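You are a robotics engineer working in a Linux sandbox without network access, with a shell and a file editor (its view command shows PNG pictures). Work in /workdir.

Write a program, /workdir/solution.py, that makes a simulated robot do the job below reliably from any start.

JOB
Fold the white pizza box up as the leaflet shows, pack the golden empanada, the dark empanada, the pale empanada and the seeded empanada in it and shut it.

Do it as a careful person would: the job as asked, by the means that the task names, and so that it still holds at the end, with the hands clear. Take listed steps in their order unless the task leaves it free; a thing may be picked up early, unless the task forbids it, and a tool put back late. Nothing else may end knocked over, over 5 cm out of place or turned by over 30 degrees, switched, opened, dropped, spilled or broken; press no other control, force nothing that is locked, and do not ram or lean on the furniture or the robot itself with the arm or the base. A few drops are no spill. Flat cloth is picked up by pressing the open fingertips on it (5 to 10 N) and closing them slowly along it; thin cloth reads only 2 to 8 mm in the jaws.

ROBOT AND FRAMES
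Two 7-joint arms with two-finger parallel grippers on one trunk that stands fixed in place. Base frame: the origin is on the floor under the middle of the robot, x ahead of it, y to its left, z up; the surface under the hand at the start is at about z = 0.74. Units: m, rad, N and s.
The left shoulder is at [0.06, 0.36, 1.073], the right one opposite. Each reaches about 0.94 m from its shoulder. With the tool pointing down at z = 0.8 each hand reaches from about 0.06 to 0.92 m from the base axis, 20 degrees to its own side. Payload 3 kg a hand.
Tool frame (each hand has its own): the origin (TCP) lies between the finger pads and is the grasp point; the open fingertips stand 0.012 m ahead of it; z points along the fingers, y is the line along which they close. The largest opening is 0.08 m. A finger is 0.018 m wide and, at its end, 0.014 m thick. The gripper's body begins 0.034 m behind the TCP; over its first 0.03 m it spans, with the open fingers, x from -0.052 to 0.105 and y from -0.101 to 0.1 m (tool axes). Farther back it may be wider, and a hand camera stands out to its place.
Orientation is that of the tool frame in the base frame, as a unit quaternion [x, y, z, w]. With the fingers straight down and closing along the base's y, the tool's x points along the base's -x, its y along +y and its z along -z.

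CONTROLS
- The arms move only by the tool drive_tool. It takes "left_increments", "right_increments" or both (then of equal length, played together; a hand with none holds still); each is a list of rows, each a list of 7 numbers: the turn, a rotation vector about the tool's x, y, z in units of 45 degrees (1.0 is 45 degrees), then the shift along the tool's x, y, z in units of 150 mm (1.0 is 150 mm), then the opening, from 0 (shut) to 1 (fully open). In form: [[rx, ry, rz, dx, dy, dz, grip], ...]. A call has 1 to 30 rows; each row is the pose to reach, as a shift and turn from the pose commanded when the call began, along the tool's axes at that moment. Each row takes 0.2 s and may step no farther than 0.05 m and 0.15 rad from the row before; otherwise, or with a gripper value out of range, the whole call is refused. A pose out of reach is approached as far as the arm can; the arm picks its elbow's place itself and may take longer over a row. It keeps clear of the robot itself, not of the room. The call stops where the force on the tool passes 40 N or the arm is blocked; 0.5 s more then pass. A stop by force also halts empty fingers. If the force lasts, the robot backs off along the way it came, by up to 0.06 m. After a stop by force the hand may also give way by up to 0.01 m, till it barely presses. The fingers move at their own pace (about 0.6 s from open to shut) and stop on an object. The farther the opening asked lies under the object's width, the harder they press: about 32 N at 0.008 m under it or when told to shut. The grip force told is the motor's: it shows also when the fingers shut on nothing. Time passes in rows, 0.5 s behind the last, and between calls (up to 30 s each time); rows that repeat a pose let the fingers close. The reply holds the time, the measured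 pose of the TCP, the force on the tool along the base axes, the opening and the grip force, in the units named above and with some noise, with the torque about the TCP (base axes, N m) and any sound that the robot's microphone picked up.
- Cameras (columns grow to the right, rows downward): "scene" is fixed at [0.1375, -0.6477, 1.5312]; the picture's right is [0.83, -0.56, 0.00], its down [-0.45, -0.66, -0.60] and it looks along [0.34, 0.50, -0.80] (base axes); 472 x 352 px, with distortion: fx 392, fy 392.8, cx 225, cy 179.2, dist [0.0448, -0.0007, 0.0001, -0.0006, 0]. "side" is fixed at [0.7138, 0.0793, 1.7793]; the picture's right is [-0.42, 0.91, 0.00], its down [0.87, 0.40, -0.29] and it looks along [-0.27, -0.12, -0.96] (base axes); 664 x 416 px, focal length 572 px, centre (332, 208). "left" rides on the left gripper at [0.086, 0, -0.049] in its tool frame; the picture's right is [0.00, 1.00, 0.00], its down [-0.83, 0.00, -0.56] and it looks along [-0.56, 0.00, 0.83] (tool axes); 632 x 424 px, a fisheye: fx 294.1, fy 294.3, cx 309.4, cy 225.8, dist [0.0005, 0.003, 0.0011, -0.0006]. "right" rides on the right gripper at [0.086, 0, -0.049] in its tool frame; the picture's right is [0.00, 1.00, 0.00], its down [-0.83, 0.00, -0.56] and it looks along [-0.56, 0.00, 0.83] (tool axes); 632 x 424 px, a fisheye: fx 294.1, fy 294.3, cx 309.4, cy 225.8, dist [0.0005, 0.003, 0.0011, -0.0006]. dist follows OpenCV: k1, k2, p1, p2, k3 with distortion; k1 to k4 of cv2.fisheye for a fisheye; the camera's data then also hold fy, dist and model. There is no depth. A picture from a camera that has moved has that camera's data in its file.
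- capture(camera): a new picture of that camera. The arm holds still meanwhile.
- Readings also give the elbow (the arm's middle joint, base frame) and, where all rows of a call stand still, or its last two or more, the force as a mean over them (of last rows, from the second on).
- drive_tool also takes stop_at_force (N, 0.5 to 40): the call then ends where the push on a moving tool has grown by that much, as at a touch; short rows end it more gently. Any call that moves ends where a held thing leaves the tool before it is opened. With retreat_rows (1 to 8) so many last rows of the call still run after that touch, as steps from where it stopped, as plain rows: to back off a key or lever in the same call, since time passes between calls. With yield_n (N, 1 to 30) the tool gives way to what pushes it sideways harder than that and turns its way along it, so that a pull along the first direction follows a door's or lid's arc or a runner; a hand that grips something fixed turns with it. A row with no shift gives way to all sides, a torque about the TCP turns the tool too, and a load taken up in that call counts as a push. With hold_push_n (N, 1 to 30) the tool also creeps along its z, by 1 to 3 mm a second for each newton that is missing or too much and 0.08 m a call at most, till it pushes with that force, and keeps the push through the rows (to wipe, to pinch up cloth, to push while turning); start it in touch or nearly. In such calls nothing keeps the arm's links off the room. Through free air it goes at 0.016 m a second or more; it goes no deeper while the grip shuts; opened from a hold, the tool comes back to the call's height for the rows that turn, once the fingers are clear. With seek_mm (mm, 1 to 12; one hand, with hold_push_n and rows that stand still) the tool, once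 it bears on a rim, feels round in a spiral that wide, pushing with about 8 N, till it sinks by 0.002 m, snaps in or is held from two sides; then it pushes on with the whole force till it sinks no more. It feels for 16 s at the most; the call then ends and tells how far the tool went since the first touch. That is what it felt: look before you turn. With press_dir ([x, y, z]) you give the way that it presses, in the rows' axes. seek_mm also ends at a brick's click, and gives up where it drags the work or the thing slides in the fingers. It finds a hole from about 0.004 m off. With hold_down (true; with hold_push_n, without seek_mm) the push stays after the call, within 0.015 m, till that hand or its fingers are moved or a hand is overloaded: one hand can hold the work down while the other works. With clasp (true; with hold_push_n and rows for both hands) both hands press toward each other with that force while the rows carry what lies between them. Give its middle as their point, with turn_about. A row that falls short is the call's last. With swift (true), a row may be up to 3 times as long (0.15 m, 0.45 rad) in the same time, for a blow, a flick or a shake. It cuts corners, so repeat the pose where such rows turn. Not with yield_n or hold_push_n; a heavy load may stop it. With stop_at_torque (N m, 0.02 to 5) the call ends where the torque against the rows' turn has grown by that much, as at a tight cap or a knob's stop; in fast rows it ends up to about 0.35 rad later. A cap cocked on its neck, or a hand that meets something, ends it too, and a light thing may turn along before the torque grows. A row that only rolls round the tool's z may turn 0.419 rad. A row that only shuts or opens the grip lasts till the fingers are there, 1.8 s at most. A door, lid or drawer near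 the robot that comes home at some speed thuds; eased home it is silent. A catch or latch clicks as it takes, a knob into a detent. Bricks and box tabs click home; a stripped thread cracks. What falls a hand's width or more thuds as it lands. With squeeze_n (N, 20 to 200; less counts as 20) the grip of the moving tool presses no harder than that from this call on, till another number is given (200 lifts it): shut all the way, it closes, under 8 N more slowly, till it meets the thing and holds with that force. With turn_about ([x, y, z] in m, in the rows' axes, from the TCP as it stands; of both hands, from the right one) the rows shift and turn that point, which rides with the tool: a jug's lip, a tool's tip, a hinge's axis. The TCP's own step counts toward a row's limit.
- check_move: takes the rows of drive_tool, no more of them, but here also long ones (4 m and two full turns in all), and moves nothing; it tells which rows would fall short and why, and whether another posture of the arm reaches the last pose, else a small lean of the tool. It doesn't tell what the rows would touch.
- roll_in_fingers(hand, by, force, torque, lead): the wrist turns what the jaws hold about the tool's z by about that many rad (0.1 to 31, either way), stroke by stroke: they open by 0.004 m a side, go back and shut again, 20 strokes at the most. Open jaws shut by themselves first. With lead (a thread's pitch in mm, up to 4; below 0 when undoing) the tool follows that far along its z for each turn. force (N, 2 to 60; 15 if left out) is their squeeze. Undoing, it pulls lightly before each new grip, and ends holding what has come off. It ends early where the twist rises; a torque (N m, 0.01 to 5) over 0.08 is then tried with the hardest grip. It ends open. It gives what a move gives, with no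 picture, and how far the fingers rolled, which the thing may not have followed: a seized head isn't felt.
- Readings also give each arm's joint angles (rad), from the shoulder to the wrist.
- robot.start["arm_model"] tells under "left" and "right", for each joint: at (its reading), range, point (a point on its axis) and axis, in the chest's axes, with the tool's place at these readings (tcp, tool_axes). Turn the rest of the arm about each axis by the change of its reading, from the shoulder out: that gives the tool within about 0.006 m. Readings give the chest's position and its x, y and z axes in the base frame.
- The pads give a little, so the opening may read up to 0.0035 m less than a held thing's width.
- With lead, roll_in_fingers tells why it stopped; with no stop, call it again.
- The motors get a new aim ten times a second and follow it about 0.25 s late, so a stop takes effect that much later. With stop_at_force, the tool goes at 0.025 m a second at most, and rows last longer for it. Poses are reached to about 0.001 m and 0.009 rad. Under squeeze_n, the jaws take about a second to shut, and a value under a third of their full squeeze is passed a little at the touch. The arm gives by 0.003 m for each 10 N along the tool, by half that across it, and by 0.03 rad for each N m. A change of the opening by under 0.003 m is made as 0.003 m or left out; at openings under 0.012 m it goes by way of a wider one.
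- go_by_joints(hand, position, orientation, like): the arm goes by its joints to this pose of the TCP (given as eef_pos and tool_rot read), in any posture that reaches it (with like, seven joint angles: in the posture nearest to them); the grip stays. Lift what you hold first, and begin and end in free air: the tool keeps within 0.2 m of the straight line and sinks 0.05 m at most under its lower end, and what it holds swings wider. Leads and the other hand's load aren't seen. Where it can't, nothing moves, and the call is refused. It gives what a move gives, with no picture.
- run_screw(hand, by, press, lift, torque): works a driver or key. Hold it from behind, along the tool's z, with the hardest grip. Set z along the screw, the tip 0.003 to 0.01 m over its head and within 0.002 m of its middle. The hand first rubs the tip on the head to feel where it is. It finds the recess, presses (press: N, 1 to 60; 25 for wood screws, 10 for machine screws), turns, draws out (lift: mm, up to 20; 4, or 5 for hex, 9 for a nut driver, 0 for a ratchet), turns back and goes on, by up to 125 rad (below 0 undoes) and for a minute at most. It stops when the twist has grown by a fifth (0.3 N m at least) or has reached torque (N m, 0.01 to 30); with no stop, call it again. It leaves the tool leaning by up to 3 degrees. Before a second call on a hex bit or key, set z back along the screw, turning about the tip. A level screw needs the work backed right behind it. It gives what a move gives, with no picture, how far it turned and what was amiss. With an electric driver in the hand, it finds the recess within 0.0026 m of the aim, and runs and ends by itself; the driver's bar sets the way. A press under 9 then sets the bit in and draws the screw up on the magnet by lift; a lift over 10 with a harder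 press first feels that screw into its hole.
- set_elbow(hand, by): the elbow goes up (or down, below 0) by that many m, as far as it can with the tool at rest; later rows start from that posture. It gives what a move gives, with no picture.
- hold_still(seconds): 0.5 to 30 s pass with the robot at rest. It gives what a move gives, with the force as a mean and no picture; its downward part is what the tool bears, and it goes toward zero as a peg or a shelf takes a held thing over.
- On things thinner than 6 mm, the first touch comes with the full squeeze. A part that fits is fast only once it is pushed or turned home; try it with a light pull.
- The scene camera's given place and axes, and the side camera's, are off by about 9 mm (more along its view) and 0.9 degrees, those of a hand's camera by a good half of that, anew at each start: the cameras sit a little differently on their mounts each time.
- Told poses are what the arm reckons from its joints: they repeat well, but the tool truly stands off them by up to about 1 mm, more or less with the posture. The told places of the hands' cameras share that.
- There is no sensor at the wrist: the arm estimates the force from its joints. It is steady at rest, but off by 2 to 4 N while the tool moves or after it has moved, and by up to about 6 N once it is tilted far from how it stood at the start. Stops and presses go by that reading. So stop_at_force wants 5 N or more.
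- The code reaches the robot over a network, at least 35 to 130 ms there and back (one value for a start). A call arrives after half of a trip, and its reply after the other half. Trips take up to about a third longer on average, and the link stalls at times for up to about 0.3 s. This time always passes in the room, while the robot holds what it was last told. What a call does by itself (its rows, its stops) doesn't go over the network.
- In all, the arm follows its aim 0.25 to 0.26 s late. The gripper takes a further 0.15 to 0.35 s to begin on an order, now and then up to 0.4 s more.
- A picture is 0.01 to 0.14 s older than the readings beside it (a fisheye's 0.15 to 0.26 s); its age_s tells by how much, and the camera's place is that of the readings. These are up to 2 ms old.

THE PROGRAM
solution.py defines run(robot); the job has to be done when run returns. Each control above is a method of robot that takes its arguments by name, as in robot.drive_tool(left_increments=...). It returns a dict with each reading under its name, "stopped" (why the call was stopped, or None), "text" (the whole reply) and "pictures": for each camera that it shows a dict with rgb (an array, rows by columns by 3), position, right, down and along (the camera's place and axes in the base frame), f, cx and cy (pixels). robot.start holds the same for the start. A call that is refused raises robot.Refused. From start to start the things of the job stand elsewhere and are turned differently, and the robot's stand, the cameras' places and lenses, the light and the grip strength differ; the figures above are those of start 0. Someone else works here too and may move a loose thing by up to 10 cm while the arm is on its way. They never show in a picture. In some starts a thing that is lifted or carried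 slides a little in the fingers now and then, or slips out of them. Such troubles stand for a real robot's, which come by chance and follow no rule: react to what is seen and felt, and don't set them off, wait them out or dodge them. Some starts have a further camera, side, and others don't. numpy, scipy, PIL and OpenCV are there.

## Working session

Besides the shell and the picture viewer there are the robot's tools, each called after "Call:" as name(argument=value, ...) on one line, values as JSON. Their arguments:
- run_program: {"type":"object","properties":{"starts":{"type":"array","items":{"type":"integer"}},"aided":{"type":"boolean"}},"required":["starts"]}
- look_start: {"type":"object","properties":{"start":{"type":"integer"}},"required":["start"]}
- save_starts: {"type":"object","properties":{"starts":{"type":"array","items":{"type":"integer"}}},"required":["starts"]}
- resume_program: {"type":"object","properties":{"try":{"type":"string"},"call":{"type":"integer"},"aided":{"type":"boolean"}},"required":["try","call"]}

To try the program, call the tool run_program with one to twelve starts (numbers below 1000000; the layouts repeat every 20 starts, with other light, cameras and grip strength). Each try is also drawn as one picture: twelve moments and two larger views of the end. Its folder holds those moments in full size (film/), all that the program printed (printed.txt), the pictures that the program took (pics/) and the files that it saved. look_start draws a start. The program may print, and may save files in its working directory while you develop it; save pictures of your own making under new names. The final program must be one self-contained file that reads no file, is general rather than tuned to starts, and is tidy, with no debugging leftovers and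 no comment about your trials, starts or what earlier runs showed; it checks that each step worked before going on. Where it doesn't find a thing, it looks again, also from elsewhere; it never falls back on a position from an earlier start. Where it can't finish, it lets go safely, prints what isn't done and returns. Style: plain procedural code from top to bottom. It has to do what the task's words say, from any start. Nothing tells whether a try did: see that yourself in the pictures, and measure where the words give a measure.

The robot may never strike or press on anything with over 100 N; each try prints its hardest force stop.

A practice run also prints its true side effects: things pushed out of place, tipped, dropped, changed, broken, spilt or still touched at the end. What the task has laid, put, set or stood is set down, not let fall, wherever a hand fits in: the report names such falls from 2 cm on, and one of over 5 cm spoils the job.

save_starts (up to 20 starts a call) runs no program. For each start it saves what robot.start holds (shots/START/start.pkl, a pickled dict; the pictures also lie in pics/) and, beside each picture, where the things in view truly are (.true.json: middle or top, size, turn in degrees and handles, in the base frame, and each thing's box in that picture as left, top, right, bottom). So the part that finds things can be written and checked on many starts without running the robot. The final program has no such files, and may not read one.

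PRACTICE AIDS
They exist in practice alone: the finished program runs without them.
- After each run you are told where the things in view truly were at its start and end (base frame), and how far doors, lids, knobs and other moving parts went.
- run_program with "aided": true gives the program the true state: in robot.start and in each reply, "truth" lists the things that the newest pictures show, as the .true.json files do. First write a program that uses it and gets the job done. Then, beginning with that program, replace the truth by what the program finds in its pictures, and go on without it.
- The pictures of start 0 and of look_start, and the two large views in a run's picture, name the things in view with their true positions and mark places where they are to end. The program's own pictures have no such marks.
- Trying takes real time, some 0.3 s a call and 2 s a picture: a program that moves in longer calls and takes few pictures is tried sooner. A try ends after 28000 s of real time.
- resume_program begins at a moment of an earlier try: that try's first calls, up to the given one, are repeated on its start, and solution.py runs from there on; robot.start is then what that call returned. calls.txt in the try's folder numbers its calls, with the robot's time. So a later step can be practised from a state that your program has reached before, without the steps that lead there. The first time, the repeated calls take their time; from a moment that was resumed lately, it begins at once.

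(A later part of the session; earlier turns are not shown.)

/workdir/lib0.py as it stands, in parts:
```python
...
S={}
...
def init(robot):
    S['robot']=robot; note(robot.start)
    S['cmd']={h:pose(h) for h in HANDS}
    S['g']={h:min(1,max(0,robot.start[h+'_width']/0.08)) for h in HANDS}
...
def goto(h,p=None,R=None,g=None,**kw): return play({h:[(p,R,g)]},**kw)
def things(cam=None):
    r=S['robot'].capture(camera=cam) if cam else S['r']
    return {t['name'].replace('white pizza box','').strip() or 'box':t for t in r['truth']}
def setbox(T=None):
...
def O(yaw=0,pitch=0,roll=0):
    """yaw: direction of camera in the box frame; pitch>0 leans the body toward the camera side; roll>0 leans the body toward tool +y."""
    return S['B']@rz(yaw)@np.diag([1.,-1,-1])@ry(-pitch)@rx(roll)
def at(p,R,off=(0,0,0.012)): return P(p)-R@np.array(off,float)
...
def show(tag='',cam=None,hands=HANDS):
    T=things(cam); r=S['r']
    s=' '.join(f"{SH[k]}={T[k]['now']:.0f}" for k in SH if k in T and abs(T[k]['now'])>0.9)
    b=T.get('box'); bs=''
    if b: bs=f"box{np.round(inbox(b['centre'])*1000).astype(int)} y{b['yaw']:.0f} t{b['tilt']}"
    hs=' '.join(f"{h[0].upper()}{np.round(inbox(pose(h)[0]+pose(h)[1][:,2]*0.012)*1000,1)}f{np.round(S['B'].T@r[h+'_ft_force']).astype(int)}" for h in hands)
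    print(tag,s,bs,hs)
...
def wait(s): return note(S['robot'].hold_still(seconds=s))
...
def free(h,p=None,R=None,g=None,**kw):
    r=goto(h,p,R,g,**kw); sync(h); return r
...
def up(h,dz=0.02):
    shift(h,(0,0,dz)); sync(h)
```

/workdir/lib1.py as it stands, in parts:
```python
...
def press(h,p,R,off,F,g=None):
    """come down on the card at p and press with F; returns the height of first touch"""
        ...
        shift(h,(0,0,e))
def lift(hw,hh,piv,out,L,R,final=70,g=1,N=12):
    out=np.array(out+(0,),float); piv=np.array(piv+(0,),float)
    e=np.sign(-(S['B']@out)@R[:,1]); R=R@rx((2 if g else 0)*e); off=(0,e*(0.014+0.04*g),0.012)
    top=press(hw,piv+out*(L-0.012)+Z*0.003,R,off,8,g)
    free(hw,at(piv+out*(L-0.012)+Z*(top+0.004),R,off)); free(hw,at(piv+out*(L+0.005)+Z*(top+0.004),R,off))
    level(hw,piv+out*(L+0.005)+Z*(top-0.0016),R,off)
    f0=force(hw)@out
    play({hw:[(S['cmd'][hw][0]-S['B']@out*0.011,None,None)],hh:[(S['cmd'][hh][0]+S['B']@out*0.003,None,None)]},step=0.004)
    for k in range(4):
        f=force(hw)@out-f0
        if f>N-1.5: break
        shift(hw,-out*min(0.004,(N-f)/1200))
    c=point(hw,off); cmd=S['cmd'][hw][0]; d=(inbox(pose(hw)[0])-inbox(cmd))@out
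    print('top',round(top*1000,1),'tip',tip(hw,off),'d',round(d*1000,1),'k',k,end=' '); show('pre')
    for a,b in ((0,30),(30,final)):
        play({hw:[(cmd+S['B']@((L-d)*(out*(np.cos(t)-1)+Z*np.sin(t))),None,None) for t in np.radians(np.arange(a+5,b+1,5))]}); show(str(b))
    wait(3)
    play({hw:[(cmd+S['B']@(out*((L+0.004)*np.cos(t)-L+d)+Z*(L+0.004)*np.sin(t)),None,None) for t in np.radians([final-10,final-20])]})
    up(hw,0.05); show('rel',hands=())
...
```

```bash
cd /workdir && cat kin.py && ls runs | tail -8 && tail -30 runs/029_start18/calls.txt
```

```text
import numpy as np, pickle
from scipy.spatial.transform import Rotation as Rot
np.set_printoptions(precision=3,suppress=True,linewidth=200)
ST=pickle.load(open('/workdir/shots/0/start.pkl','rb'))
CH=np.array([0,0,1.073])
def rv(v):
    t=np.linalg.norm(v)
    if t<1e-12: return np.eye(3)
    k=v/t; K=np.array([[0,-k[2],k[1]],[k[2],0,-k[0]],[-k[1],k[0],0]])
    return np.eye(3)+np.sin(t)*K+(1-np.cos(t))*K@K
def logR(R):
    c=np.clip((np.trace(R)-1)/2,-1,1); t=np.arccos(c); v=np.array([R[2,1]-R[1,2],R[0,2]-R[2,0],R[1,0]-R[0,1]])
    if t>3.1: return Rot.from_matrix(R).as_rotvec()
    return v*(0.5 if t<1e-8 else t/(2*np.sin(t)))
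M={h:{k:np.array(v,float) for k,v in ST['arm_model'][h].items()} for h in ('left','right')}
def fk(h,q):
    m=M[h]; R=np.eye(3); t=CH.copy(); pts=[]; ax=[]
    for i in range(7):
        a=m['axis'][i]/np.linalg.norm(m['axis'][i]); p=m['point'][i]
        pts.append(R@p+t); ax.append(R@a)
        Ri=rv(a*(q[i]-m['at'][i])); t=t+R@(p-Ri@p); R=R@Ri
    return R@m['tcp']+t, R@m['tool_axes'].T, np.array(pts), np.array(ax)
def ik(h,p,R,q=None,it=60):
    m=M[h]; lo,hi=m['range'].T; q=(m['at'] if q is None else q).copy()
    for k in range(it):
        p0,R0,pts,ax=fk(h,q); e=np.r_[p-p0,0.3*logR(R@R0.T)]
        J=np.r_[np.cross(ax,p0-pts).T,0.3*ax.T]
        Ji=J.T@np.linalg.inv(J@J.T+1e-4*np.eye(6))
        n=np.linalg.norm(e)
        g=0.004*(1/(q-lo+0.05)**2-1/(hi-q+0.05)**2); g[2]-=0.1*q[2]; g=np.clip(g,-.1,.1)
        dq=Ji@(e*min(1,0.08/(n+1e-9)))+((np.eye(7)-Ji@J)@g if k<it-6 else 0)
        q=np.clip(q+dq*min(1,0.3/(abs(dq).max()+1e-9)),lo,hi)
    p0,R0,_,_=fk(h,q); e=np.linalg.norm(np.r_[p-p0,0.3*logR(R@R0.T)])
    return q,e,np.minimum(q-lo,hi-q)
def spheres(h,q,w=0.0):
    p,R,pts,ax=fk(h,q); out=[]
    def cap(a,b,r,n):
        for s in np.linspace(0,1,n): out.append(np.r_[a+(b-a)*s,r])
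    cap(pts[0]-[0,0,.3],pts[0],.075,5); cap(pts[0],pts[2],.065,5); cap(pts[3]-.06*ax[3],pts[3]+.06*ax[3],.06,3)
    cap(pts[4]+.36*ax[4],pts[4]+.2*ax[4],.06,4); cap(pts[4]+.2*ax[4],pts[4],.055,5)
    cap(pts[5]-.06*ax[5],pts[5]+.06*ax[5],.05,4)
    cap(p-.10*R[:,2],p-.25*R[:,2],.048,6)
    T=lambda *v:p+R@np.array(v)
    cap(T(0,-.075,-.065),T(0,.075,-.065),.033,7); cap(T(-.035,0,-.065),T(-.035,0,-.09),.022,2); cap(T(.05,0,-.085),T(.09,0,-.07),.027,3)
    for s in (-1,1): cap(T(0,s*(w/2+.007),.004),T(0,s*(w/2+.013),-.025),.012,3)
    return np.array(out)
def gap(a,b):
    d=np.linalg.norm(a[:,None,:3]-b[None,:,:3],axis=2)-a[:,None,3]-b[None,:,3]
    i=np.unravel_index(d.argmin(),d.shape); return d.min(),i
def rz(d): return rv(np.array([0,0,np.radians(d)]))
def rx(d): return rv(np.array([np.radians(d),0,0]))
def ry(d): return rv(np.array([0,np.radians(d),0]))
def Ob(yaw=0,pitch=0,roll=0): return rz(yaw)@np.diag([1.,-1,-1])@ry(-pitch)@rx(roll)
def solve(h,box,p,Rb,off,q=None):
    B=rz(box[2]); R=B@Rb; P=np.array([box[0],box[1],.74])+B@np.array(p,float)-R@np.array(off,float)
    if q is None:
        q,_,_=ik(h,P+[0,0,.1],B@Ob(0 if abs(box[2]-180)<90 else 180),None,25)
        p0,R0,_,_=fk(h,q); v=logR(R@R0.T)
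        q,_,_=ik(h,P+[0,0,.05],rv(v/2)@R0,q,12)
    return ik(h,P,R,q,35)
def check(box,A,Bs):
    """A=(hand,p,R,off,w); Bs list of the same for the other hand. returns min gap, max err, min margin"""
    qa,ea,ma=solve(A[0],box,*A[1:4]); sa=spheres(A[0],qa,A[4]); g=1; e=ea; m=ma.min(); q=None; w=(A[0],ma.argmin()+1)
    for b in Bs:
        q,eb,mb=solve(b[0],box,*b[1:4],q); g=min(g,gap(sa,spheres(b[0],q,b[4]))[0]); e=max(e,eb)
        if mb.min()<m: m=mb.min(); w=(b[0],mb.argmin()+1)
    return f"{g*1000:4.0f}{'!' if e>.001 else ' '}{m:4.2f}{w[0][0]}{w[1]}"
def handboxes(w):
    b=[(-.021,.021,-.102,.102,-.05,-.035),(-.031,.031,-.102,.102,-.1,-.05),(-.052,-.029,-.018,.018,-.1,-.046),(.073,.108,-.021,.021,-.09,-.05),(.03,.09,-.02,.02,-.11,-.08)]
    for s in (-1,1):
        for t,z0,z1 in ((.014,-.006,.012),(.02,-.015,-.006),(.026,-.035,-.015)):
            b.append((-.009,.009,*sorted((s*w/2,s*(w/2+t))),z0,z1))
    return np.array(b).reshape(-1,3,2)
_C={}
def cloud(w):
    if w not in _C:
        o=[]
        for b in handboxes(w):
            g=np.stack(np.meshgrid(*[np.linspace(l,h,max(2,int((h-l)/.012)+1)) for l,h in b],indexing='ij'),-1).reshape(-1,3)
            o.append(g[(np.isclose(g,b[:,0])|np.isclose(g,b[:,1])).sum(1)>=2])
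        _C[w]=(np.concatenate(o),np.concatenate(o[:5]))
    return _C[w]
def sdf(P,bx):
    d=np.abs(P[:,None]-bx.mean(2))-(bx[:,:,1]-bx[:,:,0])/2
    return (np.linalg.norm(np.maximum(d,0),axis=2)+np.minimum(d.max(2),0)).min(1)
def armsph(h,q): return spheres(h,q)[:32]
def clear(ha,qa,wa,hb,qb,wb):
    pa,Ra,_,_=fk(ha,qa); pb,Rb,_,_=fk(hb,qb); sa=armsph(ha,qa); sb=armsph(hb,qb)
    d1=min(sdf((cloud(wa)[0]@Ra.T+pa-pb)@Rb,handboxes(wb)).min(),sdf((cloud(wb)[0]@Rb.T+pb-pa)@Ra,handboxes(wa)).min())
    d2=min((sdf((sa[:,:3]-pb)@Rb,handboxes(wb))-sa[:,3]).min(),(sdf((sb[:,:3]-pa)@Ra,handboxes(wa))-sb[:,3]).min())
    own=(sdf((sa[:5,:3]-pa)@Ra,handboxes(wa))-sa[:5,3]).min(),(sdf((sb[:5,:3]-pb)@Rb,handboxes(wb))-sb[:5,3]).min()
    return d1,min(d2,gap(sa,sb)[0],*own)
def check(box,A,Bs,raw=False):
    qa,ea,ma=solve(A[0],box,*A[1:4]); g=np.ones(2); e=ea; m=ma.min(); q=None; w=(A[0],ma.argmin()+1)
    for b in Bs:
        q,eb,mb=solve(b[0],box,*b[1:4],q); g=np.minimum(g,clear(A[0],qa,A[4],b[0],q,b[4])); e=max(e,eb)
        if mb.min()<m: m=mb.min(); w=(b[0],mb.argmin()+1)
    if raw: return g,e,m
    return f"{g[0]*1000:3.0f}{g[1]*1000:4.0f}{'!' if e>.001 else ' '}{m:4.2f}{w[0][0]}{w[1]}"
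def sym(h): return h+[(-x,y) for x,y in h[::-1]]
PAN={'B':(None,None,None,sym([(.1015,-.0916),(.1015,.0916)])),
 'F':('B',(0,-.0916),(0,-1),sym([(.1015,-.1426),(.1015,-.0916)])),'T':('F',(0,-.1426),(0,-1),sym([(.1,-.1494),(.1,-.1426)])),'I':('T',(0,-.1494),(0,-1),sym([(.096,-.199),(.099,-.1494)])),
 'Bk':('B',(0,.0916),(0,1),sym([(.1015,.0916),(.1015,.1425)])),'Lid':('Bk',(0,.1425),(0,1),sym([(.097,.1425),(.097,.3155)])),'Fl':('Lid',(0,.3155),(0,1),sym([(.092,.3155),(.08,.359)]))}
for n,s in (('R',1),('L',-1)):
    PAN[n+'S']=('B',(s*.1015,0),(s,0),[(s*x,y) for x,y in ((.1015,-.088),(.1525,-.088),(.1525,.088),(.1015,.088))])
    for m,t in (('F',-1),('B',1)): PAN[n+m]=(n+'S',(0,t*.088),(0,t),[(s*x,t*y) for x,y in ((.1037,.088),(.151,.088),(.15,.128),(.14,.147),(.1037,.147))])
    PAN[n+'W']=('Lid',(s*.097,0),(s,0),[(s*x,y) for x,y in ((.097,.149),(.114,.156),(.125,.169),(.14,.196),(.14,.29),(.097,.309))])
def place(name,ang):
    par,p,d,_=PAN[name]
    if par is None: return np.eye(3),np.zeros(3)
    R,t=place(par,ang); Ri=rv(np.radians(ang.get(name,0))*np.cross([*d,0],[0,0,1.])); p=np.r_[p,.0015]
    return R@Ri,t+R@(p-Ri@p)
_P={}
def pcloud(name):
    if name not in _P:
        import cv2
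        poly=np.array(PAN[name][3],np.float32); lo,hi=poly.min(0),poly.max(0)
        g=np.stack(np.meshgrid(*[np.linspace(l,h,int((h-l)/.006)+2) for l,h in zip(lo,hi)]),-1).reshape(-1,2)
        g=np.array([p for p in g if cv2.pointPolygonTest(poly*1000,(float(p[0]*1000),float(p[1]*1000)),True)>-.01]); _P[name]=np.c_[g,np.full(len(g),.0015)]
    return _P[name]
def panelgap(pose,ang,skip=()):
    """gap of hand body (no fingers) to all panels, and of the fingers to those not in skip"""
    _,p,R,off,w=pose; t0=np.array(p)-R@np.array(off); bx=handboxes(w); best=(99,'')
    for n in PAN:
        Rn,t=place(n,ang); Q=(pcloud(n)@Rn.T+t-t0)@R
        best=min(best,(round((sdf(Q,bx[:5] if n in skip else bx).min()-.0015)*1000),n))
    return min(best,(round((cloud(w)[1]@R.T+t0)[:,2].min()*1000),'table'))
BOXES=[(.50,-.12,180),(.46,-.12,180),(.50,-.28,180),(.46,-.28,180)]
def report(name,A,W,boxes=None): print(f'{name:26}',' | '.join(check(b,A,W) for b in boxes or BOXES),end=' ')
022_start18
023_start18
024_start18
025_start18
026_start18
027_start18
028_start18
029_start18
130 249.6 s drive_tool
131 252.6 s drive_tool
132 253.8 s drive_tool
133 254.6 s drive_tool
134 255.8 s drive_tool
135 256.6 s drive_tool
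136 257.4 s drive_tool
137 258.2 s drive_tool
138 259.2 s drive_tool
139 260.2 s drive_tool
140 261.4 s drive_tool
141 263.2 s drive_tool
142 265.4 s drive_tool
143 269.0 s hold_still
144 270.0 s drive_tool
145 271.0 s drive_tool
146 271.1 s capture
147 274.2 s drive_tool
148 275.4 s drive_tool
149 277.3 s drive_tool
150 278.5 s drive_tool
151 279.9 s drive_tool
152 281.1 s drive_tool
153 282.4 s drive_tool
154 283.6 s drive_tool
155 284.8 s drive_tool
156 285.8 s drive_tool
157 294.4 s hold_still
158 296.4 s drive_tool
159 296.5 s capture
```

```bash
cd /workdir && cat runs/029_start18/printed.txt && ls runs/029_start18 runs/029_start18/pics runs/029_start18/film && sed -n 118,132p runs/029_start18/calls.txt; ls v | head -50
```

```text
hold LS=75 LF=83 RF=83 LB=87 RB=88 box[0 0 1] y177 t0 L[  -2.  -127.7  116.2]f[ 0 -2  1] R[-3.3 80.5  9.8]f[ 2 -1 25]
top 3.3 tip [  -0.  -195.6    2.3] d 4.5 k 0 pre LS=75 RS=79 LF=83 RF=83 LB=87 RB=88 box[1 2 1] y177 t0 L[  -0.  -209.6    2.4]f[  0 -10   2] R[-2.4 77.5  9.6]f[ 2  2 23]
30 LS=75 RS=79 LF=83 RF=83 LB=87 RB=88 F=18 T=12 I=10 box[0 3 1] y177 t0 L[  -0.5 -193.6   52.6]f[ 0 -6  0] R[-2.8 77.   9.6]f[ 2  1 24]
70 LS=75 RS=79 LF=83 RF=83 LB=87 RB=88 F=57 T=12 I=12 box[0 3 1] y177 t0 L[  -0.5 -140.    98.7]f[-1 -5  3] R[-2.8 77.   9.6]f[ 2  1 24]
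rel LS=75 RS=79 LF=83 LB=87 RB=88 F=27 box[1 3 1] y177 t0 
x LS=75 RS=79 LF=83 LB=87 RB=88 F=27 box[1 3 1] y177 t0 L[  -0.5 -174.7  135.2]f[1 0 0] R[-2.8 76.8  9.7]f[ 2 -2 24]
[   0.8 -190.1   20.4]  LS=75 RS=79 LF=83 RF=83 LB=87 RB=88 F=27 box[1 3 1] y177 t0 L[   0.8 -198.9   18.5]f[ 1 -1  0]
[   0.2 -175.3   24.5]  LS=75 RS=79 LF=83 RF=83 LB=87 RB=88 F=30 box[1 3 1] y177 t0 L[   0.2 -184.    22.1]f[-1 -4  1]
[   0.7 -159.8   28.5]  LS=75 RS=79 LF=83 RF=83 LB=87 RB=88 F=38 T=2 I=1 box[0 3 1] y177 t0 L[   0.7 -168.3   25.4]f[ 0 -2  1]
[  -0.4 -148.    36.4]  LS=75 RS=79 LF=83 RF=83 LB=87 RB=88 F=40 T=5 I=5 box[0 3 1] y177 t0 L[  -0.4 -156.1   32.6]f[  3 -11   9]
[  -1.6 -134.4   40. ]  LS=75 RS=79 LF=83 RF=83 LB=87 RB=87 F=34 T=15 I=14 box[-1  8  1] y176 t0 L[  -1.6 -142.3   35.7]f[  1 -15  13]
[  -1.6 -120.3   42.5]  LS=75 RS=78 LF=83 RF=83 LB=103 RB=100 F=38 T=13 I=11 box[ 0 20  1] y176 t0 L[  -1.6 -128.1   38. ]f[  1 -16  13]
[  -2.1 -105.7   44.4]  LS=75 RS=77 LF=83 RF=83 LB=130 RB=129 F=40 T=12 I=9 box[-1 33  1] y176 t0 L[  -2.1 -113.5   39.9]f[  2 -17  15]
[ -1.8 -95.6  44.7]  LS=71 RS=74 LF=83 RF=83 LB=141 RB=140 F=41 T=12 I=9 box[-2 43  1] y176 t0 L[  -1.8 -103.4   40.2]f[  1 -17  17]
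 LS=71 RS=74 LF=83 RF=83 LB=141 RB=141 F=41 T=12 I=9 box[-2 44  1] y177 t0 L[  -1.8 -102.8   40. ]f[  1 -16  16] R[-3.  78.1  9.6]f[ 1  0 23]
rel LS=70 RS=73 LF=83 RF=83 LB=140 RB=140 F=29 T=3 I=1 box[-2 44  1] y177 t0 L[   0.9 -157.    25.4]f[0 0 1] R[-3.1 78.   9.6]f[ 1  0 23]
runs/029_start18:
calls.txt
film
film.png
pics
printed.txt
solution.py

runs/029_start18/film:
00_239s.png
01_239s.png
02_253s.png
03_253s.png
04_253s.png
05_269s.png
06_269s.png
07_284s.png
08_284s.png
09_284s.png
10_297s.png
11_297s.png

runs/029_start18/pics:
154_right.json
154_right.png
155_side.json
155_side.png
181_side.json
181_side.png
195_left.json
195_left.png
118 236.6 s drive_tool
119 237.6 s drive_tool
120 238.6 s drive_tool
121 238.7 s capture
122 238.9 s capture
123 239.9 s drive_tool
124 240.7 s drive_tool
125 242.3 s drive_tool
126 245.5 s drive_tool
127 246.5 s drive_tool
128 247.4 s drive_tool
129 248.8 s drive_tool
130 249.6 s drive_tool
131 252.6 s drive_tool
132 253.8 s drive_tool
a.png
scenes.png
```

View /workdir/start0/pics/000_scene.png

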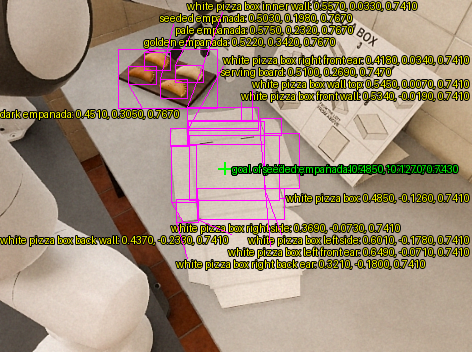

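View /workdir/runs/029_start18/pics/181_side.png

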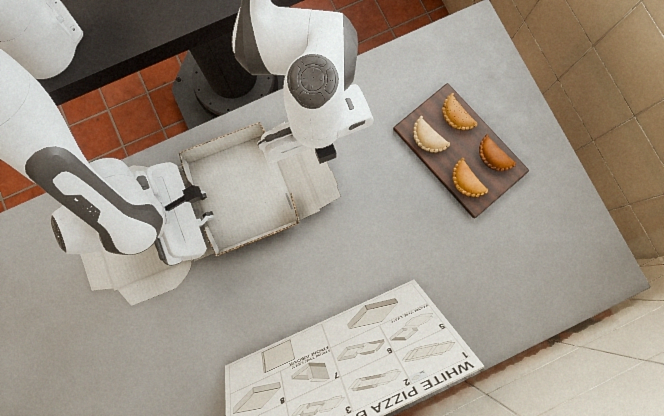

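View /workdir/runs/029_start18/pics/195_left.png

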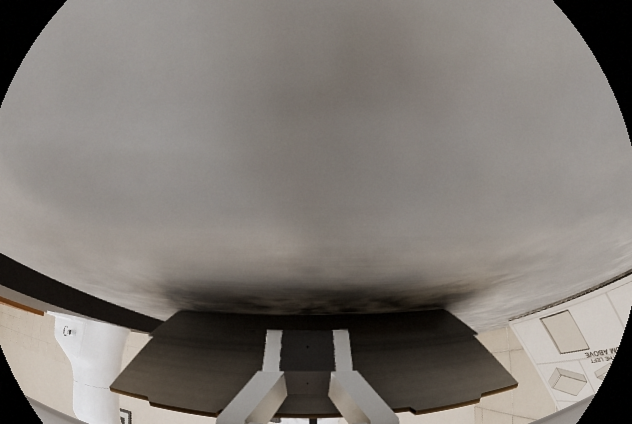

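```bash
cd /workdir && python - <<'E'
s=open('lib1.py').read()
s=s.replace("def lift(hw,hh,piv,out,L,R,final=70,g=1,N=12):","def lift(hw,hh,piv,out,L,R,final=70,g=1,N=12,rel=True):").replace("    wait(3)\n","    if not rel: return\n    wait(3)\n")
open('lib1.py','w').write(s)
E
cat > exp.py <<'E'
def two(h,y,z,ro,w,which='B'):
    R=O(0,0,ro); off={'B':(0,w/2,0.012),'A':(0,-w/2-0.014,0.012)}[which]
    r=goto(h,at((0,y,z),R,off),R,w/0.08,step=0.008); print((y,z,ro,w),round(r[h+'_width']*1000,1),end=' '); show(hands=(h,))
def run(robot):
    init(robot)
    setbox(things('side'))
    up('right',0.05); up('left',0.03)
    RH=O(-90,-50); oh=(-0.009,0,0.012)
    free('right',at((0,0.2,0.15),O(0),oh),O(0),0.4); free('right',at((0,0.12,0.1),RH,oh),RH,0.4)
    press('right',(0,0.086,0.003),RH,oh,24); setbox(); show('hold')
    R=O(0); free('left',at((0,-0.25,0.1),R),R,0)
    lift('left','right',(0,-0.0916),(0,-1),0.1054,R,final=60,N=8,g=0,rel=False)
    setbox(things('side'))
    for a in ((-.132,.087,15,0),(-.12,.083,30,.045),(-.105,.083,45,.045),(-.085,.083,45,.045)): two('left',*a,'A')
    for a in ((-.115,.04,45,.045),(-.104,.04,45,.045),(-.094,.04,45,.045)): two('left',*a)
    show('up',cam='side')
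    for a in ((-.094,.04,30,.045),(-.094,.04,15,.045),(-.094,.04,0,.045),(-.094,.03,0,.04),(-.094,.022,0,.032),(-.094,.017,0,.024),(-.094,.015,0,.016),(-.094,.014,0,.008)): two('left',*a)
    wait(2); show('end',cam='side'); print(S['r']['text'])
    two('left',-.1,.014,0,.03); up('left',0.1); show('rel',cam='side')
E
cat lib0.py lib1.py exp.py > solution.py
```

```text
(no output)
```

Call:
resume_program(try="027_start18", call=121, aided=true)

```text
start 18: the program ran to its end; ended at 288 s after 43 calls; force stops 6, the hardest at 55 N; side effects: empanada box is still touched; picture: runs/030_start18/film.png
truly, at the start (base frame, m): white pizza box middle [0.542, -0.082, 0.741], turned 177.0 degrees; golden empanada middle [0.73, 0.349, 0.767], turned -169.0 degrees; white pizza box inside top [0.542, -0.084, 0.743], turned 177.0 degrees; dark empanada middle [0.708, 0.426, 0.767], turned -162.0 degrees; pale empanada middle [0.613, 0.318, 0.767], turned -160.0 degrees; seeded empanada middle [0.594, 0.396, 0.767], turned -167.0 degrees; serving board middle [0.661, 0.375, 0.747], turned 105.0 degrees; white pizza box left side middle [0.669, -0.088, 0.741], turned to 0.0 degrees (shut 90.0, open 0.0); white pizza box back wall middle [0.537, -0.199, 0.741], turned to -0.0 degrees (shut 90.0, open 0.0); white pizza box left back ear middle [0.663, -0.205, 0.741], turned to 0.0 degrees (shut 90.0, open 0.0); white pizza box front wall middle [0.548, 0.035, 0.741], turned to -0.0 degrees (shut 90.0, open 0.0); white pizza box left front ear middle [0.675, 0.029, 0.741], turned to -0.0 degrees (shut 90.0, open 0.0); white pizza box wall top middle [0.549, 0.064, 0.741], turned to -0.0 degrees (shut 90.0, open 0.0); white pizza box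 right side middle [0.415, -0.076, 0.741], turned to 0.0 degrees (shut 90.0, open 0.0); white pizza box right back ear middle [0.41, -0.192, 0.741], turned to 0.0 degrees (shut 90.0, open 0.0); white pizza box inner wall middle [0.551, 0.092, 0.741], turned to -0.0 degrees (shut 90.0, open 0.0)
truly, at the end (base frame, m): white pizza box middle [0.547, -0.094, 0.741], turned 177.0 degrees; golden empanada middle [0.73, 0.349, 0.767], turned -169.0 degrees; white pizza box inside top [0.546, -0.096, 0.743], turned 177.0 degrees; dark empanada middle [0.708, 0.426, 0.767], turned -162.0 degrees; pale empanada middle [0.613, 0.318, 0.767], turned -160.0 degrees; seeded empanada middle [0.594, 0.396, 0.767], turned -167.0 degrees; white pizza box back wall middle [0.539, -0.211, 0.741], turned to 0.0 degrees (shut 90.0, open 0.0); white pizza box left back ear middle [0.619, -0.188, 0.772], turned to 87.1 degrees (shut 90.0, open 0.0); white pizza box right back ear middle [0.463, -0.178, 0.772], turned to 87.3 degrees (shut 90.0, open 0.0); white pizza box inner wall middle [0.553, 0.019, 0.811], turned to 20.6 degrees (shut 90.0, open 0.0); white pizza box wall top middle [0.554, 0.029, 0.785], turned to 42.7 degrees (shut 90.0, open 0.0); white pizza box left side middle [0.653, -0.1, 0.767], turned to 78.8 degrees (shut 90.0, open 0.0); white pizza box right side middle [0.441, -0.087, 0.767], turned to 79.6 degrees (shut 90.0, open 0.0); white pizza box front wall middle [0.553, 0.014, 0.761], turned to 51.1 degrees (shut 90.0, open 0.0); white pizza box left front ear middle [0.63, -0.007, 0.772], turned to 83.4 degrees (shut 90.0, open 0.0); white pizza box lid middle [0.533, -0.323, 0.741], turned to -0.0 degrees (shut 90.0, open 0.0)
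truly, parts that move: white pizza box left side turns from 90 (shut) to 0 (open) degrees: 0 at the start, 0 to 86.9 on the way, 78.8 at the end; white pizza box back wall turns from 90 (shut) to 0 (open) degrees: -0 at the start, -0 to -0 on the way, 0 at the end; white pizza box left back ear turns from 90 (shut) to 0 (open) degrees: 0 at the start, 0 to 87.2 on the way, 87.1 at the end; white pizza box front wall turns from 90 (shut) to 0 (open) degrees: -0 at the start, -0 to 92.5 on the way, 51.1 at the end; white pizza box left front ear turns from 90 (shut) to 0 (open) degrees: -0 at the start, -0 to 115 on the way, 83.4 at the end; white pizza box wall top turns from 90 (shut) to 0 (open) degrees: -0 at the start, -0 to 74.3 on the way, 42.7 at the end; white pizza box right side turns from 90 (shut) to 0 (open) degrees: 0 at the start, 0 to 86.9 on the way, 79.6 at the end; white pizza box right back ear turns from 90 (shut) to 0 (open) degrees: 0 at the start, 0 to 87.6 on the way, 87.3 at the end
after the stop); the commanded pose is now the measured one
(-0.094, 0.022, 0, 0.032) 39.0  LS=84 RS=84 LF=103 RF=103 LB=87 RB=87 F=91 T=56 I=38 box[-1  2  2] y177 t0 L[ -4.  -71.6  54.7]f[ 0 -4  5]
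   ! stopped in row 4 (left hand): the force on the tool passed its limit at 55 N (the readings are from after the stop); the commanded pose is now the measured one
(-0.094, 0.017, 0, 0.024) 23.7  LS=84 RS=84 LF=97 RF=96 LB=87 RB=87 F=90 T=58 I=33 box[-1  5  1] y176 t0 L[ -5.1 -70.1  56.7]f[1 0 8]
   ! stopped in row 4 (left hand): the force on the tool passed its limit at 46 N (the readings are from after the stop); the commanded pose is now the measured one
(-0.094, 0.015, 0, 0.016) 15.9  LS=84 RS=84 LF=95 RF=95 LB=87 RB=87 F=90 T=60 I=31 box[-1  6  1] y176 t0 L[ -6.1 -71.5  57.6]f[ 0 -1  4]
   ! stopped in row 5 (left hand): the force on the tool passed its limit at 47 N (the readings are from after the stop); the commanded pose is now the measured one
(-0.094, 0.014, 0, 0.008) 7.8  LS=86 RS=86 LF=90 RF=90 LB=87 RB=87 F=86 T=68 I=26 box[0 7 1] y177 t0 L[ -8.  -74.7  57.1]f[ 2 -1  6]
end LS=86 RS=86 LF=89 RF=89 LB=87 RB=87 F=85 T=68 I=26 box[0 7 1] y177 t0 L[ -7.9 -75.   57.2]f[ 1 -2  5] R[-3.1 73.8 10.3]f[ 2 -1  5]
time: 285.4
left_eef_pos: [0.5583, -0.0119, 0.8092]
left_tool_rot: [0.031, 0.999, -0.011, 0.012]
left_ft_force: [-0.5, 1.9, 5.3]
left_mean force: [-0.52, 1.97, 5.42]
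left_torque: [0.06, -0.1, 0.22]
left_width: 0.0078
left_grasp_force: 0.3
left_joint angles: [0.691, 0.6, -0.051, 1.957, 0.061, 0.555, 0.538]
left_elbow: [0.2529, 0.206, 1.2869]
right_eef_pos: [0.5448, -0.1697, 0.7579]
right_tool_rot: [0.656, 0.623, 0.311, -0.293]
right_ft_force: [-1.5, 0.6, 5.3]
right_mean force: [-1.53, 0.54, 5.27]
right_torque: [-0.03, -0.13, -0.03]
right_width: 0.0317
right_grasp_force: 0.1
right_joint angles: [0.195, 0.6, -0.009, 2.21, 1.531, 0.852, 0.431]
right_elbow: [0.302, -0.3131, 1.2869]
chest position: [-0.0003, 0.0001, 1.0731]
chest axes: [[1.0, 0.0, 0.0002], [0.0, 1.0, 0.0], [-0.0002, 0.0, 1.0]]
stops so far: 5, the hardest at 55 N
   ! stopped in row 5 (left hand): the force on the tool passed its limit at 46 N (the readings are from after the stop); the commanded pose is now the measured one
(-0.1, 0.014, 0, 0.03) 30.2  LS=87 RS=87 LF=88 RF=88 LB=87 RB=87 F=73 T=74 I=32 box[-1  7  1] y177 t0 L[ -8.8 -74.3  55.8]f[ 0 -1  6]
rel LS=79 RS=80 LF=83 LB=87 RB=87 F=51 T=43 I=21 box[-1  7  1] y177 t0 L[ -8.1 -75.6 153.6]f[ 0  0 -1] R[-3.3 73.7 10.3]f[ 2 -1  6]
```

```bash
cd /workdir && head -24 runs/030_start18/printed.txt; ls runs/030_start18/pics runs/030_start18/film; tail -22 runs/030_start18/calls.txt
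```

```text
hold LS=75 LF=83 RF=83 LB=87 RB=88 box[0 0 1] y177 t0 L[  -1.7 -127.7  116.2]f[ 0 -2  1] R[-2.9 80.1  9.8]f[ 2 -1 24]
top 2.9 tip [   0.1 -195.3    1.4] d 4.2 k 0 pre LS=75 RS=79 LF=83 RF=83 LB=87 RB=88 box[1 2 1] y177 t0 L[   0.2 -209.3    1.5]f[  1 -10   2] R[-3.3 77.   9.8]f[ 2  1 26]
30 LS=75 RS=79 LF=83 RF=83 LB=87 RB=88 F=18 T=11 I=10 box[1 3 1] y177 t0 L[  -0.1 -193.7   51.8]f[ 1 -6  0] R[-3.1 77.   9.7]f[ 2  1 25]
60 LS=75 RS=79 LF=83 RF=83 LB=87 RB=88 F=46 T=13 I=12 box[0 4 1] y177 t0 L[  -0.2 -156.3   90. ]f[ 2 -6  3] R[-3.2 77.   9.7]f[ 2  1 26]
(-0.132, 0.087, 15, 0) 0.0  LS=75 RS=79 LF=83 RF=83 LB=87 RB=88 F=41 T=31 I=15 box[0 0 1] y177 t0 L[  -0.8 -146.5   86.5]f[ 0 -5  6]
(-0.12, 0.083, 30, 0.045) 45.0  LS=75 RS=79 LF=83 RF=83 LB=87 RB=88 F=36 T=55 I=15 box[0 0 1] y177 t0 L[  -0.7 -152.2   67.4]f[-1 -3  4]
(-0.105, 0.083, 45, 0.045) 45.2  LS=75 RS=79 LF=83 RF=83 LB=87 RB=88 F=40 T=66 I=13 box[0 0 1] y177 t0 L[  -0.8 -131.5   58.9]f[ 0 -4  4]
(-0.085, 0.083, 45, 0.045) 45.2  LS=75 RS=79 LF=83 RF=83 LB=87 RB=88 F=52 T=70 I=13 box[0 0 1] y177 t0 L[  -0.3 -111.3   58.1]f[-2 -5  4]
(-0.115, 0.04, 45, 0.045) 45.5  LS=75 RS=79 LF=83 RF=83 LB=87 RB=88 F=61 T=71 I=13 box[0 0 1] y177 t0 L[ -0.4 -99.1  57. ]f[ 0 -5  5]
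(-0.104, 0.04, 45, 0.045) 46.0  LS=75 RS=78 LF=87 RF=85 LB=87 RB=88 F=73 T=66 I=10 box[0 0 1] y177 t0 L[ -0.3 -89.4  57.9]f[ 0 -5  5]
(-0.094, 0.04, 45, 0.045) 46.0  LS=75 RS=78 LF=101 RF=98 LB=87 RB=88 F=87 T=56 I=8 box[0 0 1] y177 t0 L[  0.  -79.1  57.4]f[ 0 -5  4]
up LS=75 RS=78 LF=101 RF=98 LB=87 RB=88 F=87 T=56 I=8 box[0 0 1] y177 t0 L[  0.  -79.1  57.4]f[ 0 -5  4] R[-3.1 73.7  9.7]f[ 3  0 25]
(-0.094, 0.04, 30, 0.045) 45.8  LS=80 RS=82 LF=112 RF=107 LB=87 RB=88 F=91 T=64 I=10 box[0 0 1] y177 t0 L[  0.3 -74.4  53.1]f[ 0 -2  3]
(-0.094, 0.04, 15, 0.045) 44.2  LS=82 RS=83 LF=115 RF=109 LB=87 RB=88 F=92 T=60 I=23 box[0 0 1] y177 t0 L[ -0.3 -73.8  53.1]f[ 6 -9 17]
(-0.094, 0.04, 0, 0.045) 42.1  LS=84 RS=83 LF=115 RF=108 LB=87 RB=88 F=92 T=51 I=41 box[-1  0  1] y177 t0 L[ -1.1 -73.   55. ]f[  8 -14  29]
   ! stopped in row 2 (left hand): the force on the tool passed its limit at 42 N (the readings are from after the stop); the commanded pose is now the measured one
(-0.094, 0.03, 0, 0.04) 38.2  LS=84 RS=84 LF=104 RF=108 LB=87 RB=88 F=92 T=58 I=33 box[-1  0  1] y177 t0 L[ -2.  -70.2  55.5]f[ 2 -4  7]
   ! stopped in row 5 (left hand): the force on the tool passed its limit at 48 N (the readings are from after the stop); the commanded pose is now the measured one
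(-0.094, 0.022, 0, 0.032) 39.0  LS=84 RS=84 LF=103 RF=103 LB=87 RB=87 F=91 T=56 I=38 box[-1  2  2] y177 t0 L[ -4.  -71.6  54.7]f[ 0 -4  5]
   ! stopped in row 4 (left hand): the force on the tool passed its limit at 55 N (the readings are from after the stop); the commanded pose is now the measured one
(-0.094, 0.017, 0, 0.024) 23.7  LS=84 RS=84 LF=97 RF=96 LB=87 RB=87 F=90 T=58 I=33 box[-1  5  1] y176 t0 L[ -5.1 -70.1  56.7]f[1 0 8]
   ! stopped in row 4 (left hand): the force on the tool passed its limit at 46 N (the readings are from after the stop); the commanded pose is now the measured one
(-0.094, 0.015, 0, 0.016) 15.9  LS=84 RS=84 LF=95 RF=95 LB=87 RB=87 F=90 T=60 I=31 box[-1  6  1] y176 t0 L[ -6.1 -71.5  57.6]f[ 0 -1  4]
   ! stopped in row 5 (left hand): the force on the tool passed its limit at 47 N (the readings are from after the stop); the commanded pose is now the measured one
runs/030_start18/film:
00_239s.png
01_239s.png
02_253s.png
03_253s.png
04_253s.png
05_266s.png
06_266s.png
07_281s.png
08_281s.png
09_281s.png
10_288s.png
11_288s.png

runs/030_start18/pics:
154_right.json
154_right.png
155_side.json
155_side.png
177_side.json
177_side.png
186_side.json
186_side.png
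197_side.json
197_side.png
200_side.json
200_side.png
143 265.2 s capture
144 266.2 s drive_tool
145 267.4 s drive_tool
146 268.6 s drive_tool
147 269.8 s drive_tool
148 270.9 s drive_tool
149 271.9 s drive_tool
150 272.9 s drive_tool
151 273.0 s capture
152 274.0 s drive_tool
153 275.0 s drive_tool
154 276.2 s drive_tool
155 277.2 s drive_tool
156 278.7 s drive_tool
157 280.0 s drive_tool
158 281.4 s drive_tool
159 282.8 s drive_tool
160 285.4 s hold_still
161 285.5 s capture
162 287.0 s drive_tool
163 288.2 s drive_tool
164 288.3 s capture
```

View /workdir/runs/030_start18/film.png

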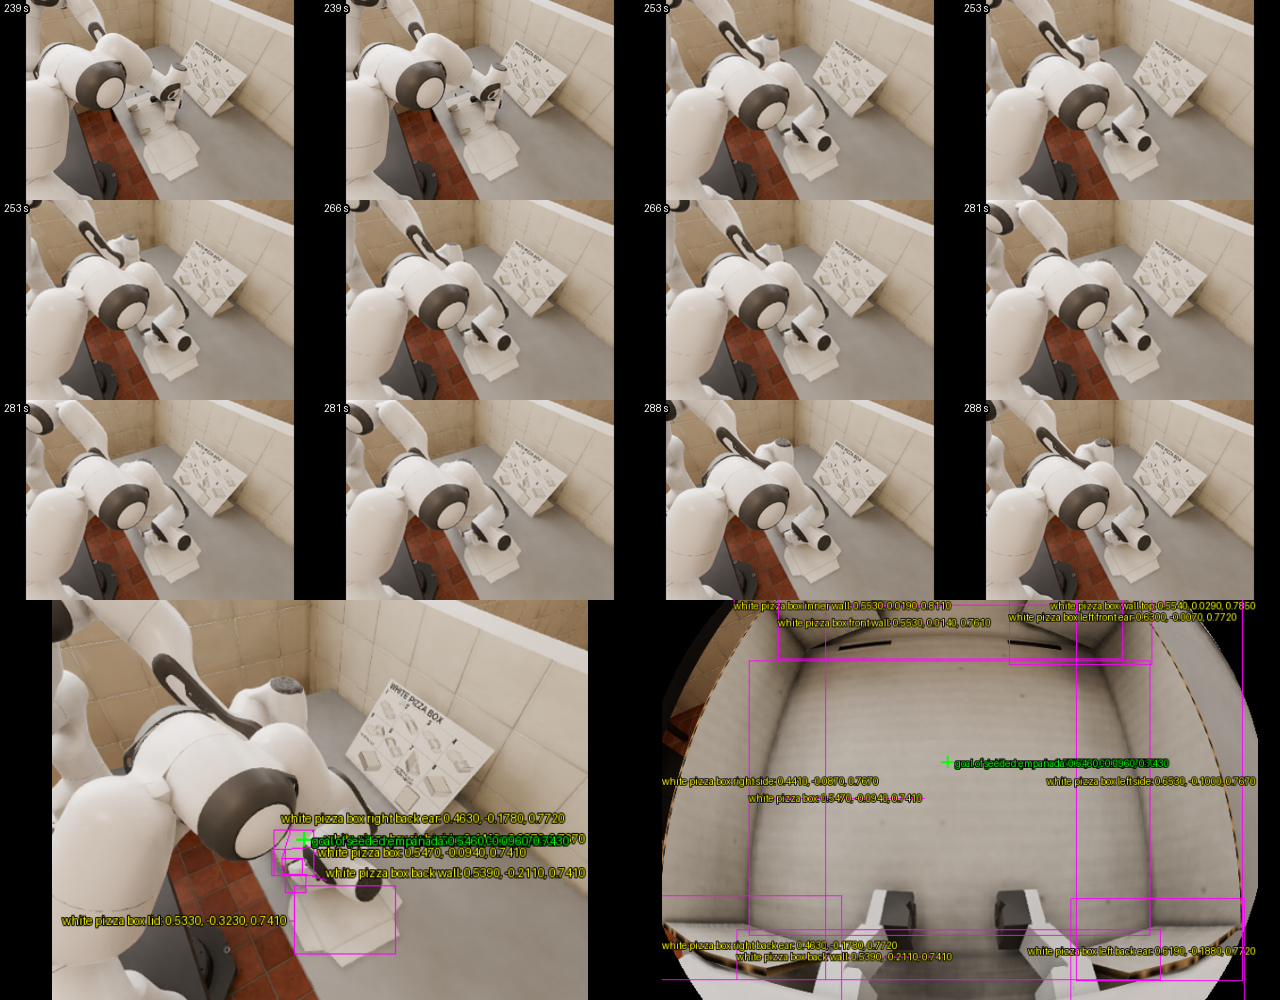

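```bash
cd /workdir
cat > exp.py <<'E'
def two(h,y,z,ro,w,which='B',pr=True):
    R=O(0,0,ro); off={'B':(0,w/2,0.012),'A':(0,-w/2-0.014,0.012)}[which]
    r=goto(h,at((0,y,z),R,off),R,w/0.08,step=0.008)
    if pr: print((round(y*1000),round(z*1000),ro,w),round(r[h+'_width']*1000,1),end=' '); show(hands=(h,))
    if r['stopped']: raise SystemExit
def run(robot):
  try:
    init(robot)
    setbox(things('side'))
    w=0.045; L=0.1054
    two('left',-.2,.1,10,w,'A',0); two('left',-.195,.035,10,w,'A',0)
    for t in (27,35,45,55,65,75,82,88,91):
        a=np.radians(t); h=0.015-0.005*(t-27)/64
        two('left',round(-.0916-L*np.cos(a)-0.0015*np.sin(a)-h*0.17*(t<80),4),round(.0015+L*np.sin(a)-h,4),10,w,'A',t in(45,65,82,88,91))
    wait(6); setbox()
    for t,ro in ((15,25),(30,40),(45,45),(60,45)):
        a=np.radians(t); r=0.044
        two('left',-.0916+r*np.sin(a)-0.0015*np.cos(a),.0525+r*np.cos(a)+0.0015*np.sin(a),ro,w,'A')
    show('up',cam='side')
    for a in ((-.094,.04,35,.045),(-.094,.04,25,.045),(-.094,.04,15,.045),(-.094,.04,0,.045),(-.094,.03,0,.04),(-.094,.022,0,.032),(-.094,.017,0,.024),(-.094,.015,0,.016),(-.094,.014,0,.008)): two('left',*a)
    wait(2); show('end',cam='side'); print(S['r']['text'][-300:])
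    two('left',-.1,.014,0,.03); up('left',0.1); show('rel',cam='side')
  except SystemExit: pass
E
cat lib0.py lib1.py exp.py > solution.py
```

```text
(no output)
```

Call:
resume_program(try="029_start18", call=146, aided=true)

```text
start 18: the program ran to its end; ended at 301 s after 22 calls; force stops 1, the hardest at 40 N; side effects: empanada box is still touched; empanada box inner is still touched; picture: runs/031_start18/film.png
truly, at the start (base frame, m): white pizza box middle [0.542, -0.082, 0.741], turned 177.0 degrees; golden empanada middle [0.73, 0.349, 0.767], turned -169.0 degrees; white pizza box inside top [0.542, -0.084, 0.743], turned 177.0 degrees; dark empanada middle [0.708, 0.426, 0.767], turned -162.0 degrees; pale empanada middle [0.613, 0.318, 0.767], turned -160.0 degrees; seeded empanada middle [0.594, 0.396, 0.767], turned -167.0 degrees; serving board middle [0.661, 0.375, 0.747], turned 105.0 degrees; white pizza box left side middle [0.669, -0.088, 0.741], turned to 0.0 degrees (shut 90.0, open 0.0); white pizza box back wall middle [0.537, -0.199, 0.741], turned to -0.0 degrees (shut 90.0, open 0.0); white pizza box left back ear middle [0.663, -0.205, 0.741], turned to 0.0 degrees (shut 90.0, open 0.0); white pizza box front wall middle [0.548, 0.035, 0.741], turned to -0.0 degrees (shut 90.0, open 0.0); white pizza box left front ear middle [0.675, 0.029, 0.741], turned to -0.0 degrees (shut 90.0, open 0.0); white pizza box wall top middle [0.549, 0.064, 0.741], turned to -0.0 degrees (shut 90.0, open 0.0); white pizza box right side middle [0.415, -0.076, 0.741], turned to 0.0 degrees (shut 90.0, open 0.0); white pizza box right back ear middle [0.41, -0.192, 0.741], turned to 0.0 degrees (shut 90.0, open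 0.0); white pizza box inner wall middle [0.551, 0.092, 0.741], turned to -0.0 degrees (shut 90.0, open 0.0)
truly, at the end (base frame, m): white pizza box middle [0.547, -0.091, 0.741], turned 176.0 degrees; golden empanada middle [0.73, 0.349, 0.767], turned -169.0 degrees; white pizza box inside top [0.547, -0.093, 0.743], turned 176.0 degrees; dark empanada middle [0.708, 0.426, 0.767], turned -162.0 degrees; pale empanada middle [0.613, 0.318, 0.767], turned -160.0 degrees; seeded empanada middle [0.594, 0.396, 0.767], turned -167.0 degrees; white pizza box wall top middle [0.552, -0.011, 0.794], turned to 52.2 degrees (shut 90.0, open 0.0); white pizza box inner wall middle [0.55, -0.038, 0.802], turned to 12.3 degrees (shut 90.0, open 0.0); white pizza box back wall middle [0.539, -0.208, 0.742], turned to 0.3 degrees (shut 90.0, open 0.0); white pizza box front wall middle [0.553, -0.004, 0.767], turned to 99.1 degrees (shut 90.0, open 0.0); white pizza box left back ear middle [0.623, -0.186, 0.774], turned to 87.0 degrees (shut 90.0, open 0.0); white pizza box right back ear middle [0.459, -0.175, 0.774], turned to 87.4 degrees (shut 90.0, open 0.0); white pizza box left front ear middle [0.639, -0.028, 0.773], turned to 130.3 degrees (shut 90.0, open 0.0); white pizza box right front ear middle [0.464, -0.017, 0.773], turned to 130.3 degrees (shut 90.0, open 0.0); white pizza box left side middle [0.656, -0.098, 0.766], turned to 72.2 degrees (shut 90.0, open 0.0); white pizza box right side middle [0.438, -0.084, 0.766], turned to 72.2 degrees (shut 90.0, open 0.0)
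truly, parts that move: white pizza box left side turns from 90 (shut) to 0 (open) degrees: 0 at the start, 0 to 75.1 on the way, 72.2 at the end; white pizza box back wall turns from 90 (shut) to 0 (open) degrees: -0 at the start, -0 to 0.3 on the way, 0.3 at the end; white pizza box left back ear turns from 90 (shut) to 0 (open) degrees: 0 at the start, 0 to 87.2 on the way, 87 at the end; white pizza box front wall turns from 90 (shut) to 0 (open) degrees: -0 at the start, -0 to 100.7 on the way, 99.1 at the end; white pizza box left front ear turns from 90 (shut) to 0 (open) degrees: -0 at the start, -0 to 134.4 on the way, 130.3 at the end; white pizza box wall top turns from 90 (shut) to 0 (open) degrees: -0 at the start, -0.2 to 52.3 on the way, 52.2 at the end; white pizza box right side turns from 90 (shut) to 0 (open) degrees: 0 at the start, 0 to 78.7 on the way, 72.2 at the end; white pizza box right back ear turns from 90 (shut) to 0 (open) degrees: 0 at the start, 0 to 87.6 on the way, 87.4 at the end
(-170, 62, 10, 0.045) 44.2  LS=75 RS=79 LF=83 RF=83 LB=87 RB=88 F=41 T=2 I=2 box[0 0 1] y177 t0 L[   0.5 -205.5   56.9]f[-2 -2  2]
(-140, 85, 10, 0.045) 44.2  LS=75 RS=79 LF=83 RF=83 LB=87 RB=88 F=58 T=6 I=5 box[0 0 1] y177 t0 L[   0.2 -175.1   79.5]f[ 1 -3  0]
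(-108, 95, 10, 0.045) 44.2  LS=75 RS=78 LF=85 RF=86 LB=87 RB=88 F=76 T=6 I=5 box[0 0 1] y177 t0 L[   0.5 -143.8   89.3]f[ 0 -3  1]
(-97, 97, 10, 0.045) 44.2  LS=75 RS=78 LF=87 RF=88 LB=87 RB=88 F=83 T=6 I=5 box[0 0 1] y177 t0 L[   0.4 -132.7   90.6]f[ 1 -2  0]
(-91, 97, 10, 0.045) 44.2  LS=75 RS=78 LF=88 RF=89 LB=87 RB=88 F=86 T=6 I=5 box[0 0 1] y177 t0 L[  -0.  -127.4   90.6]f[-1 -3 -2]
(-82, 95, 25, 0.045) 44.2  LS=75 RS=78 LF=94 RF=95 LB=87 RB=88 F=91 T=7 I=6 box[0 0 1] y177 t0 L[  -0.2 -114.6   80.6]f[ 1 -4  1]
(-71, 91, 40, 0.045) 44.5  LS=75 RS=78 LF=107 RF=112 LB=87 RB=88 F=94 T=12 I=10 box[0 0 1] y177 t0 L[ -0.3 -98.7  69.3]f[ 2 -4  4]
(-62, 85, 45, 0.045) 45.0  LS=74 RS=77 LF=110 RF=118 LB=87 RB=88 F=95 T=22 I=13 box[0 0 1] y177 t0 L[ -0.7 -87.7  61.2]f[ 1 -4  6]
(-54, 76, 45, 0.045) 45.8  LS=74 RS=77 LF=111 RF=120 LB=87 RB=88 F=95 T=42 I=13 box[0 0 1] y177 t0 L[ -0.2 -79.2  52.9]f[ 0 -2  8]
up LS=74 RS=77 LF=111 RF=120 LB=87 RB=88 F=95 T=42 I=13 box[0 0 1] y177 t0 L[ -0.2 -79.2  52.9]f[ 0 -2  8] R[-2.6 74.6  9.7]f[ 2 -3 23]
(-94, 40, 35, 0.045) 44.2  LS=73 RS=76 LF=124 RF=136 LB=87 RB=88 F=98 T=46 I=11 box[0 0 1] y177 t0 L[ -0.9 -76.5  54.6]f[-1 -7  4]
(-94, 40, 25, 0.045) 44.7  LS=72 RS=75 LF=132 RF=144 LB=87 RB=88 F=100 T=52 I=11 box[0 0 1] y177 t0 L[ -0.7 -74.3  53.6]f[ 3 -7  8]
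(-94, 40, 15, 0.045) 43.7  LS=73 RS=74 LF=134 RF=142 LB=87 RB=88 F=101 T=52 I=13 box[0 0 1] y177 t0 L[ -0.9 -74.2  55.8]f[  6 -11  20]
   ! stopped in row 2 (right hand): the force on the tool passed its limit at 40 N (the readings are from after the stop); the commanded pose is now the measured one
(-94, 40, 0, 0.045) 44.7  LS=72 RS=72 LF=130 RF=130 LB=87 RB=87 F=99 T=52 I=12 box[-1  5  1] y176 t0 L[ -2.7 -71.8  60.5]f[ 1 -2  6]
```

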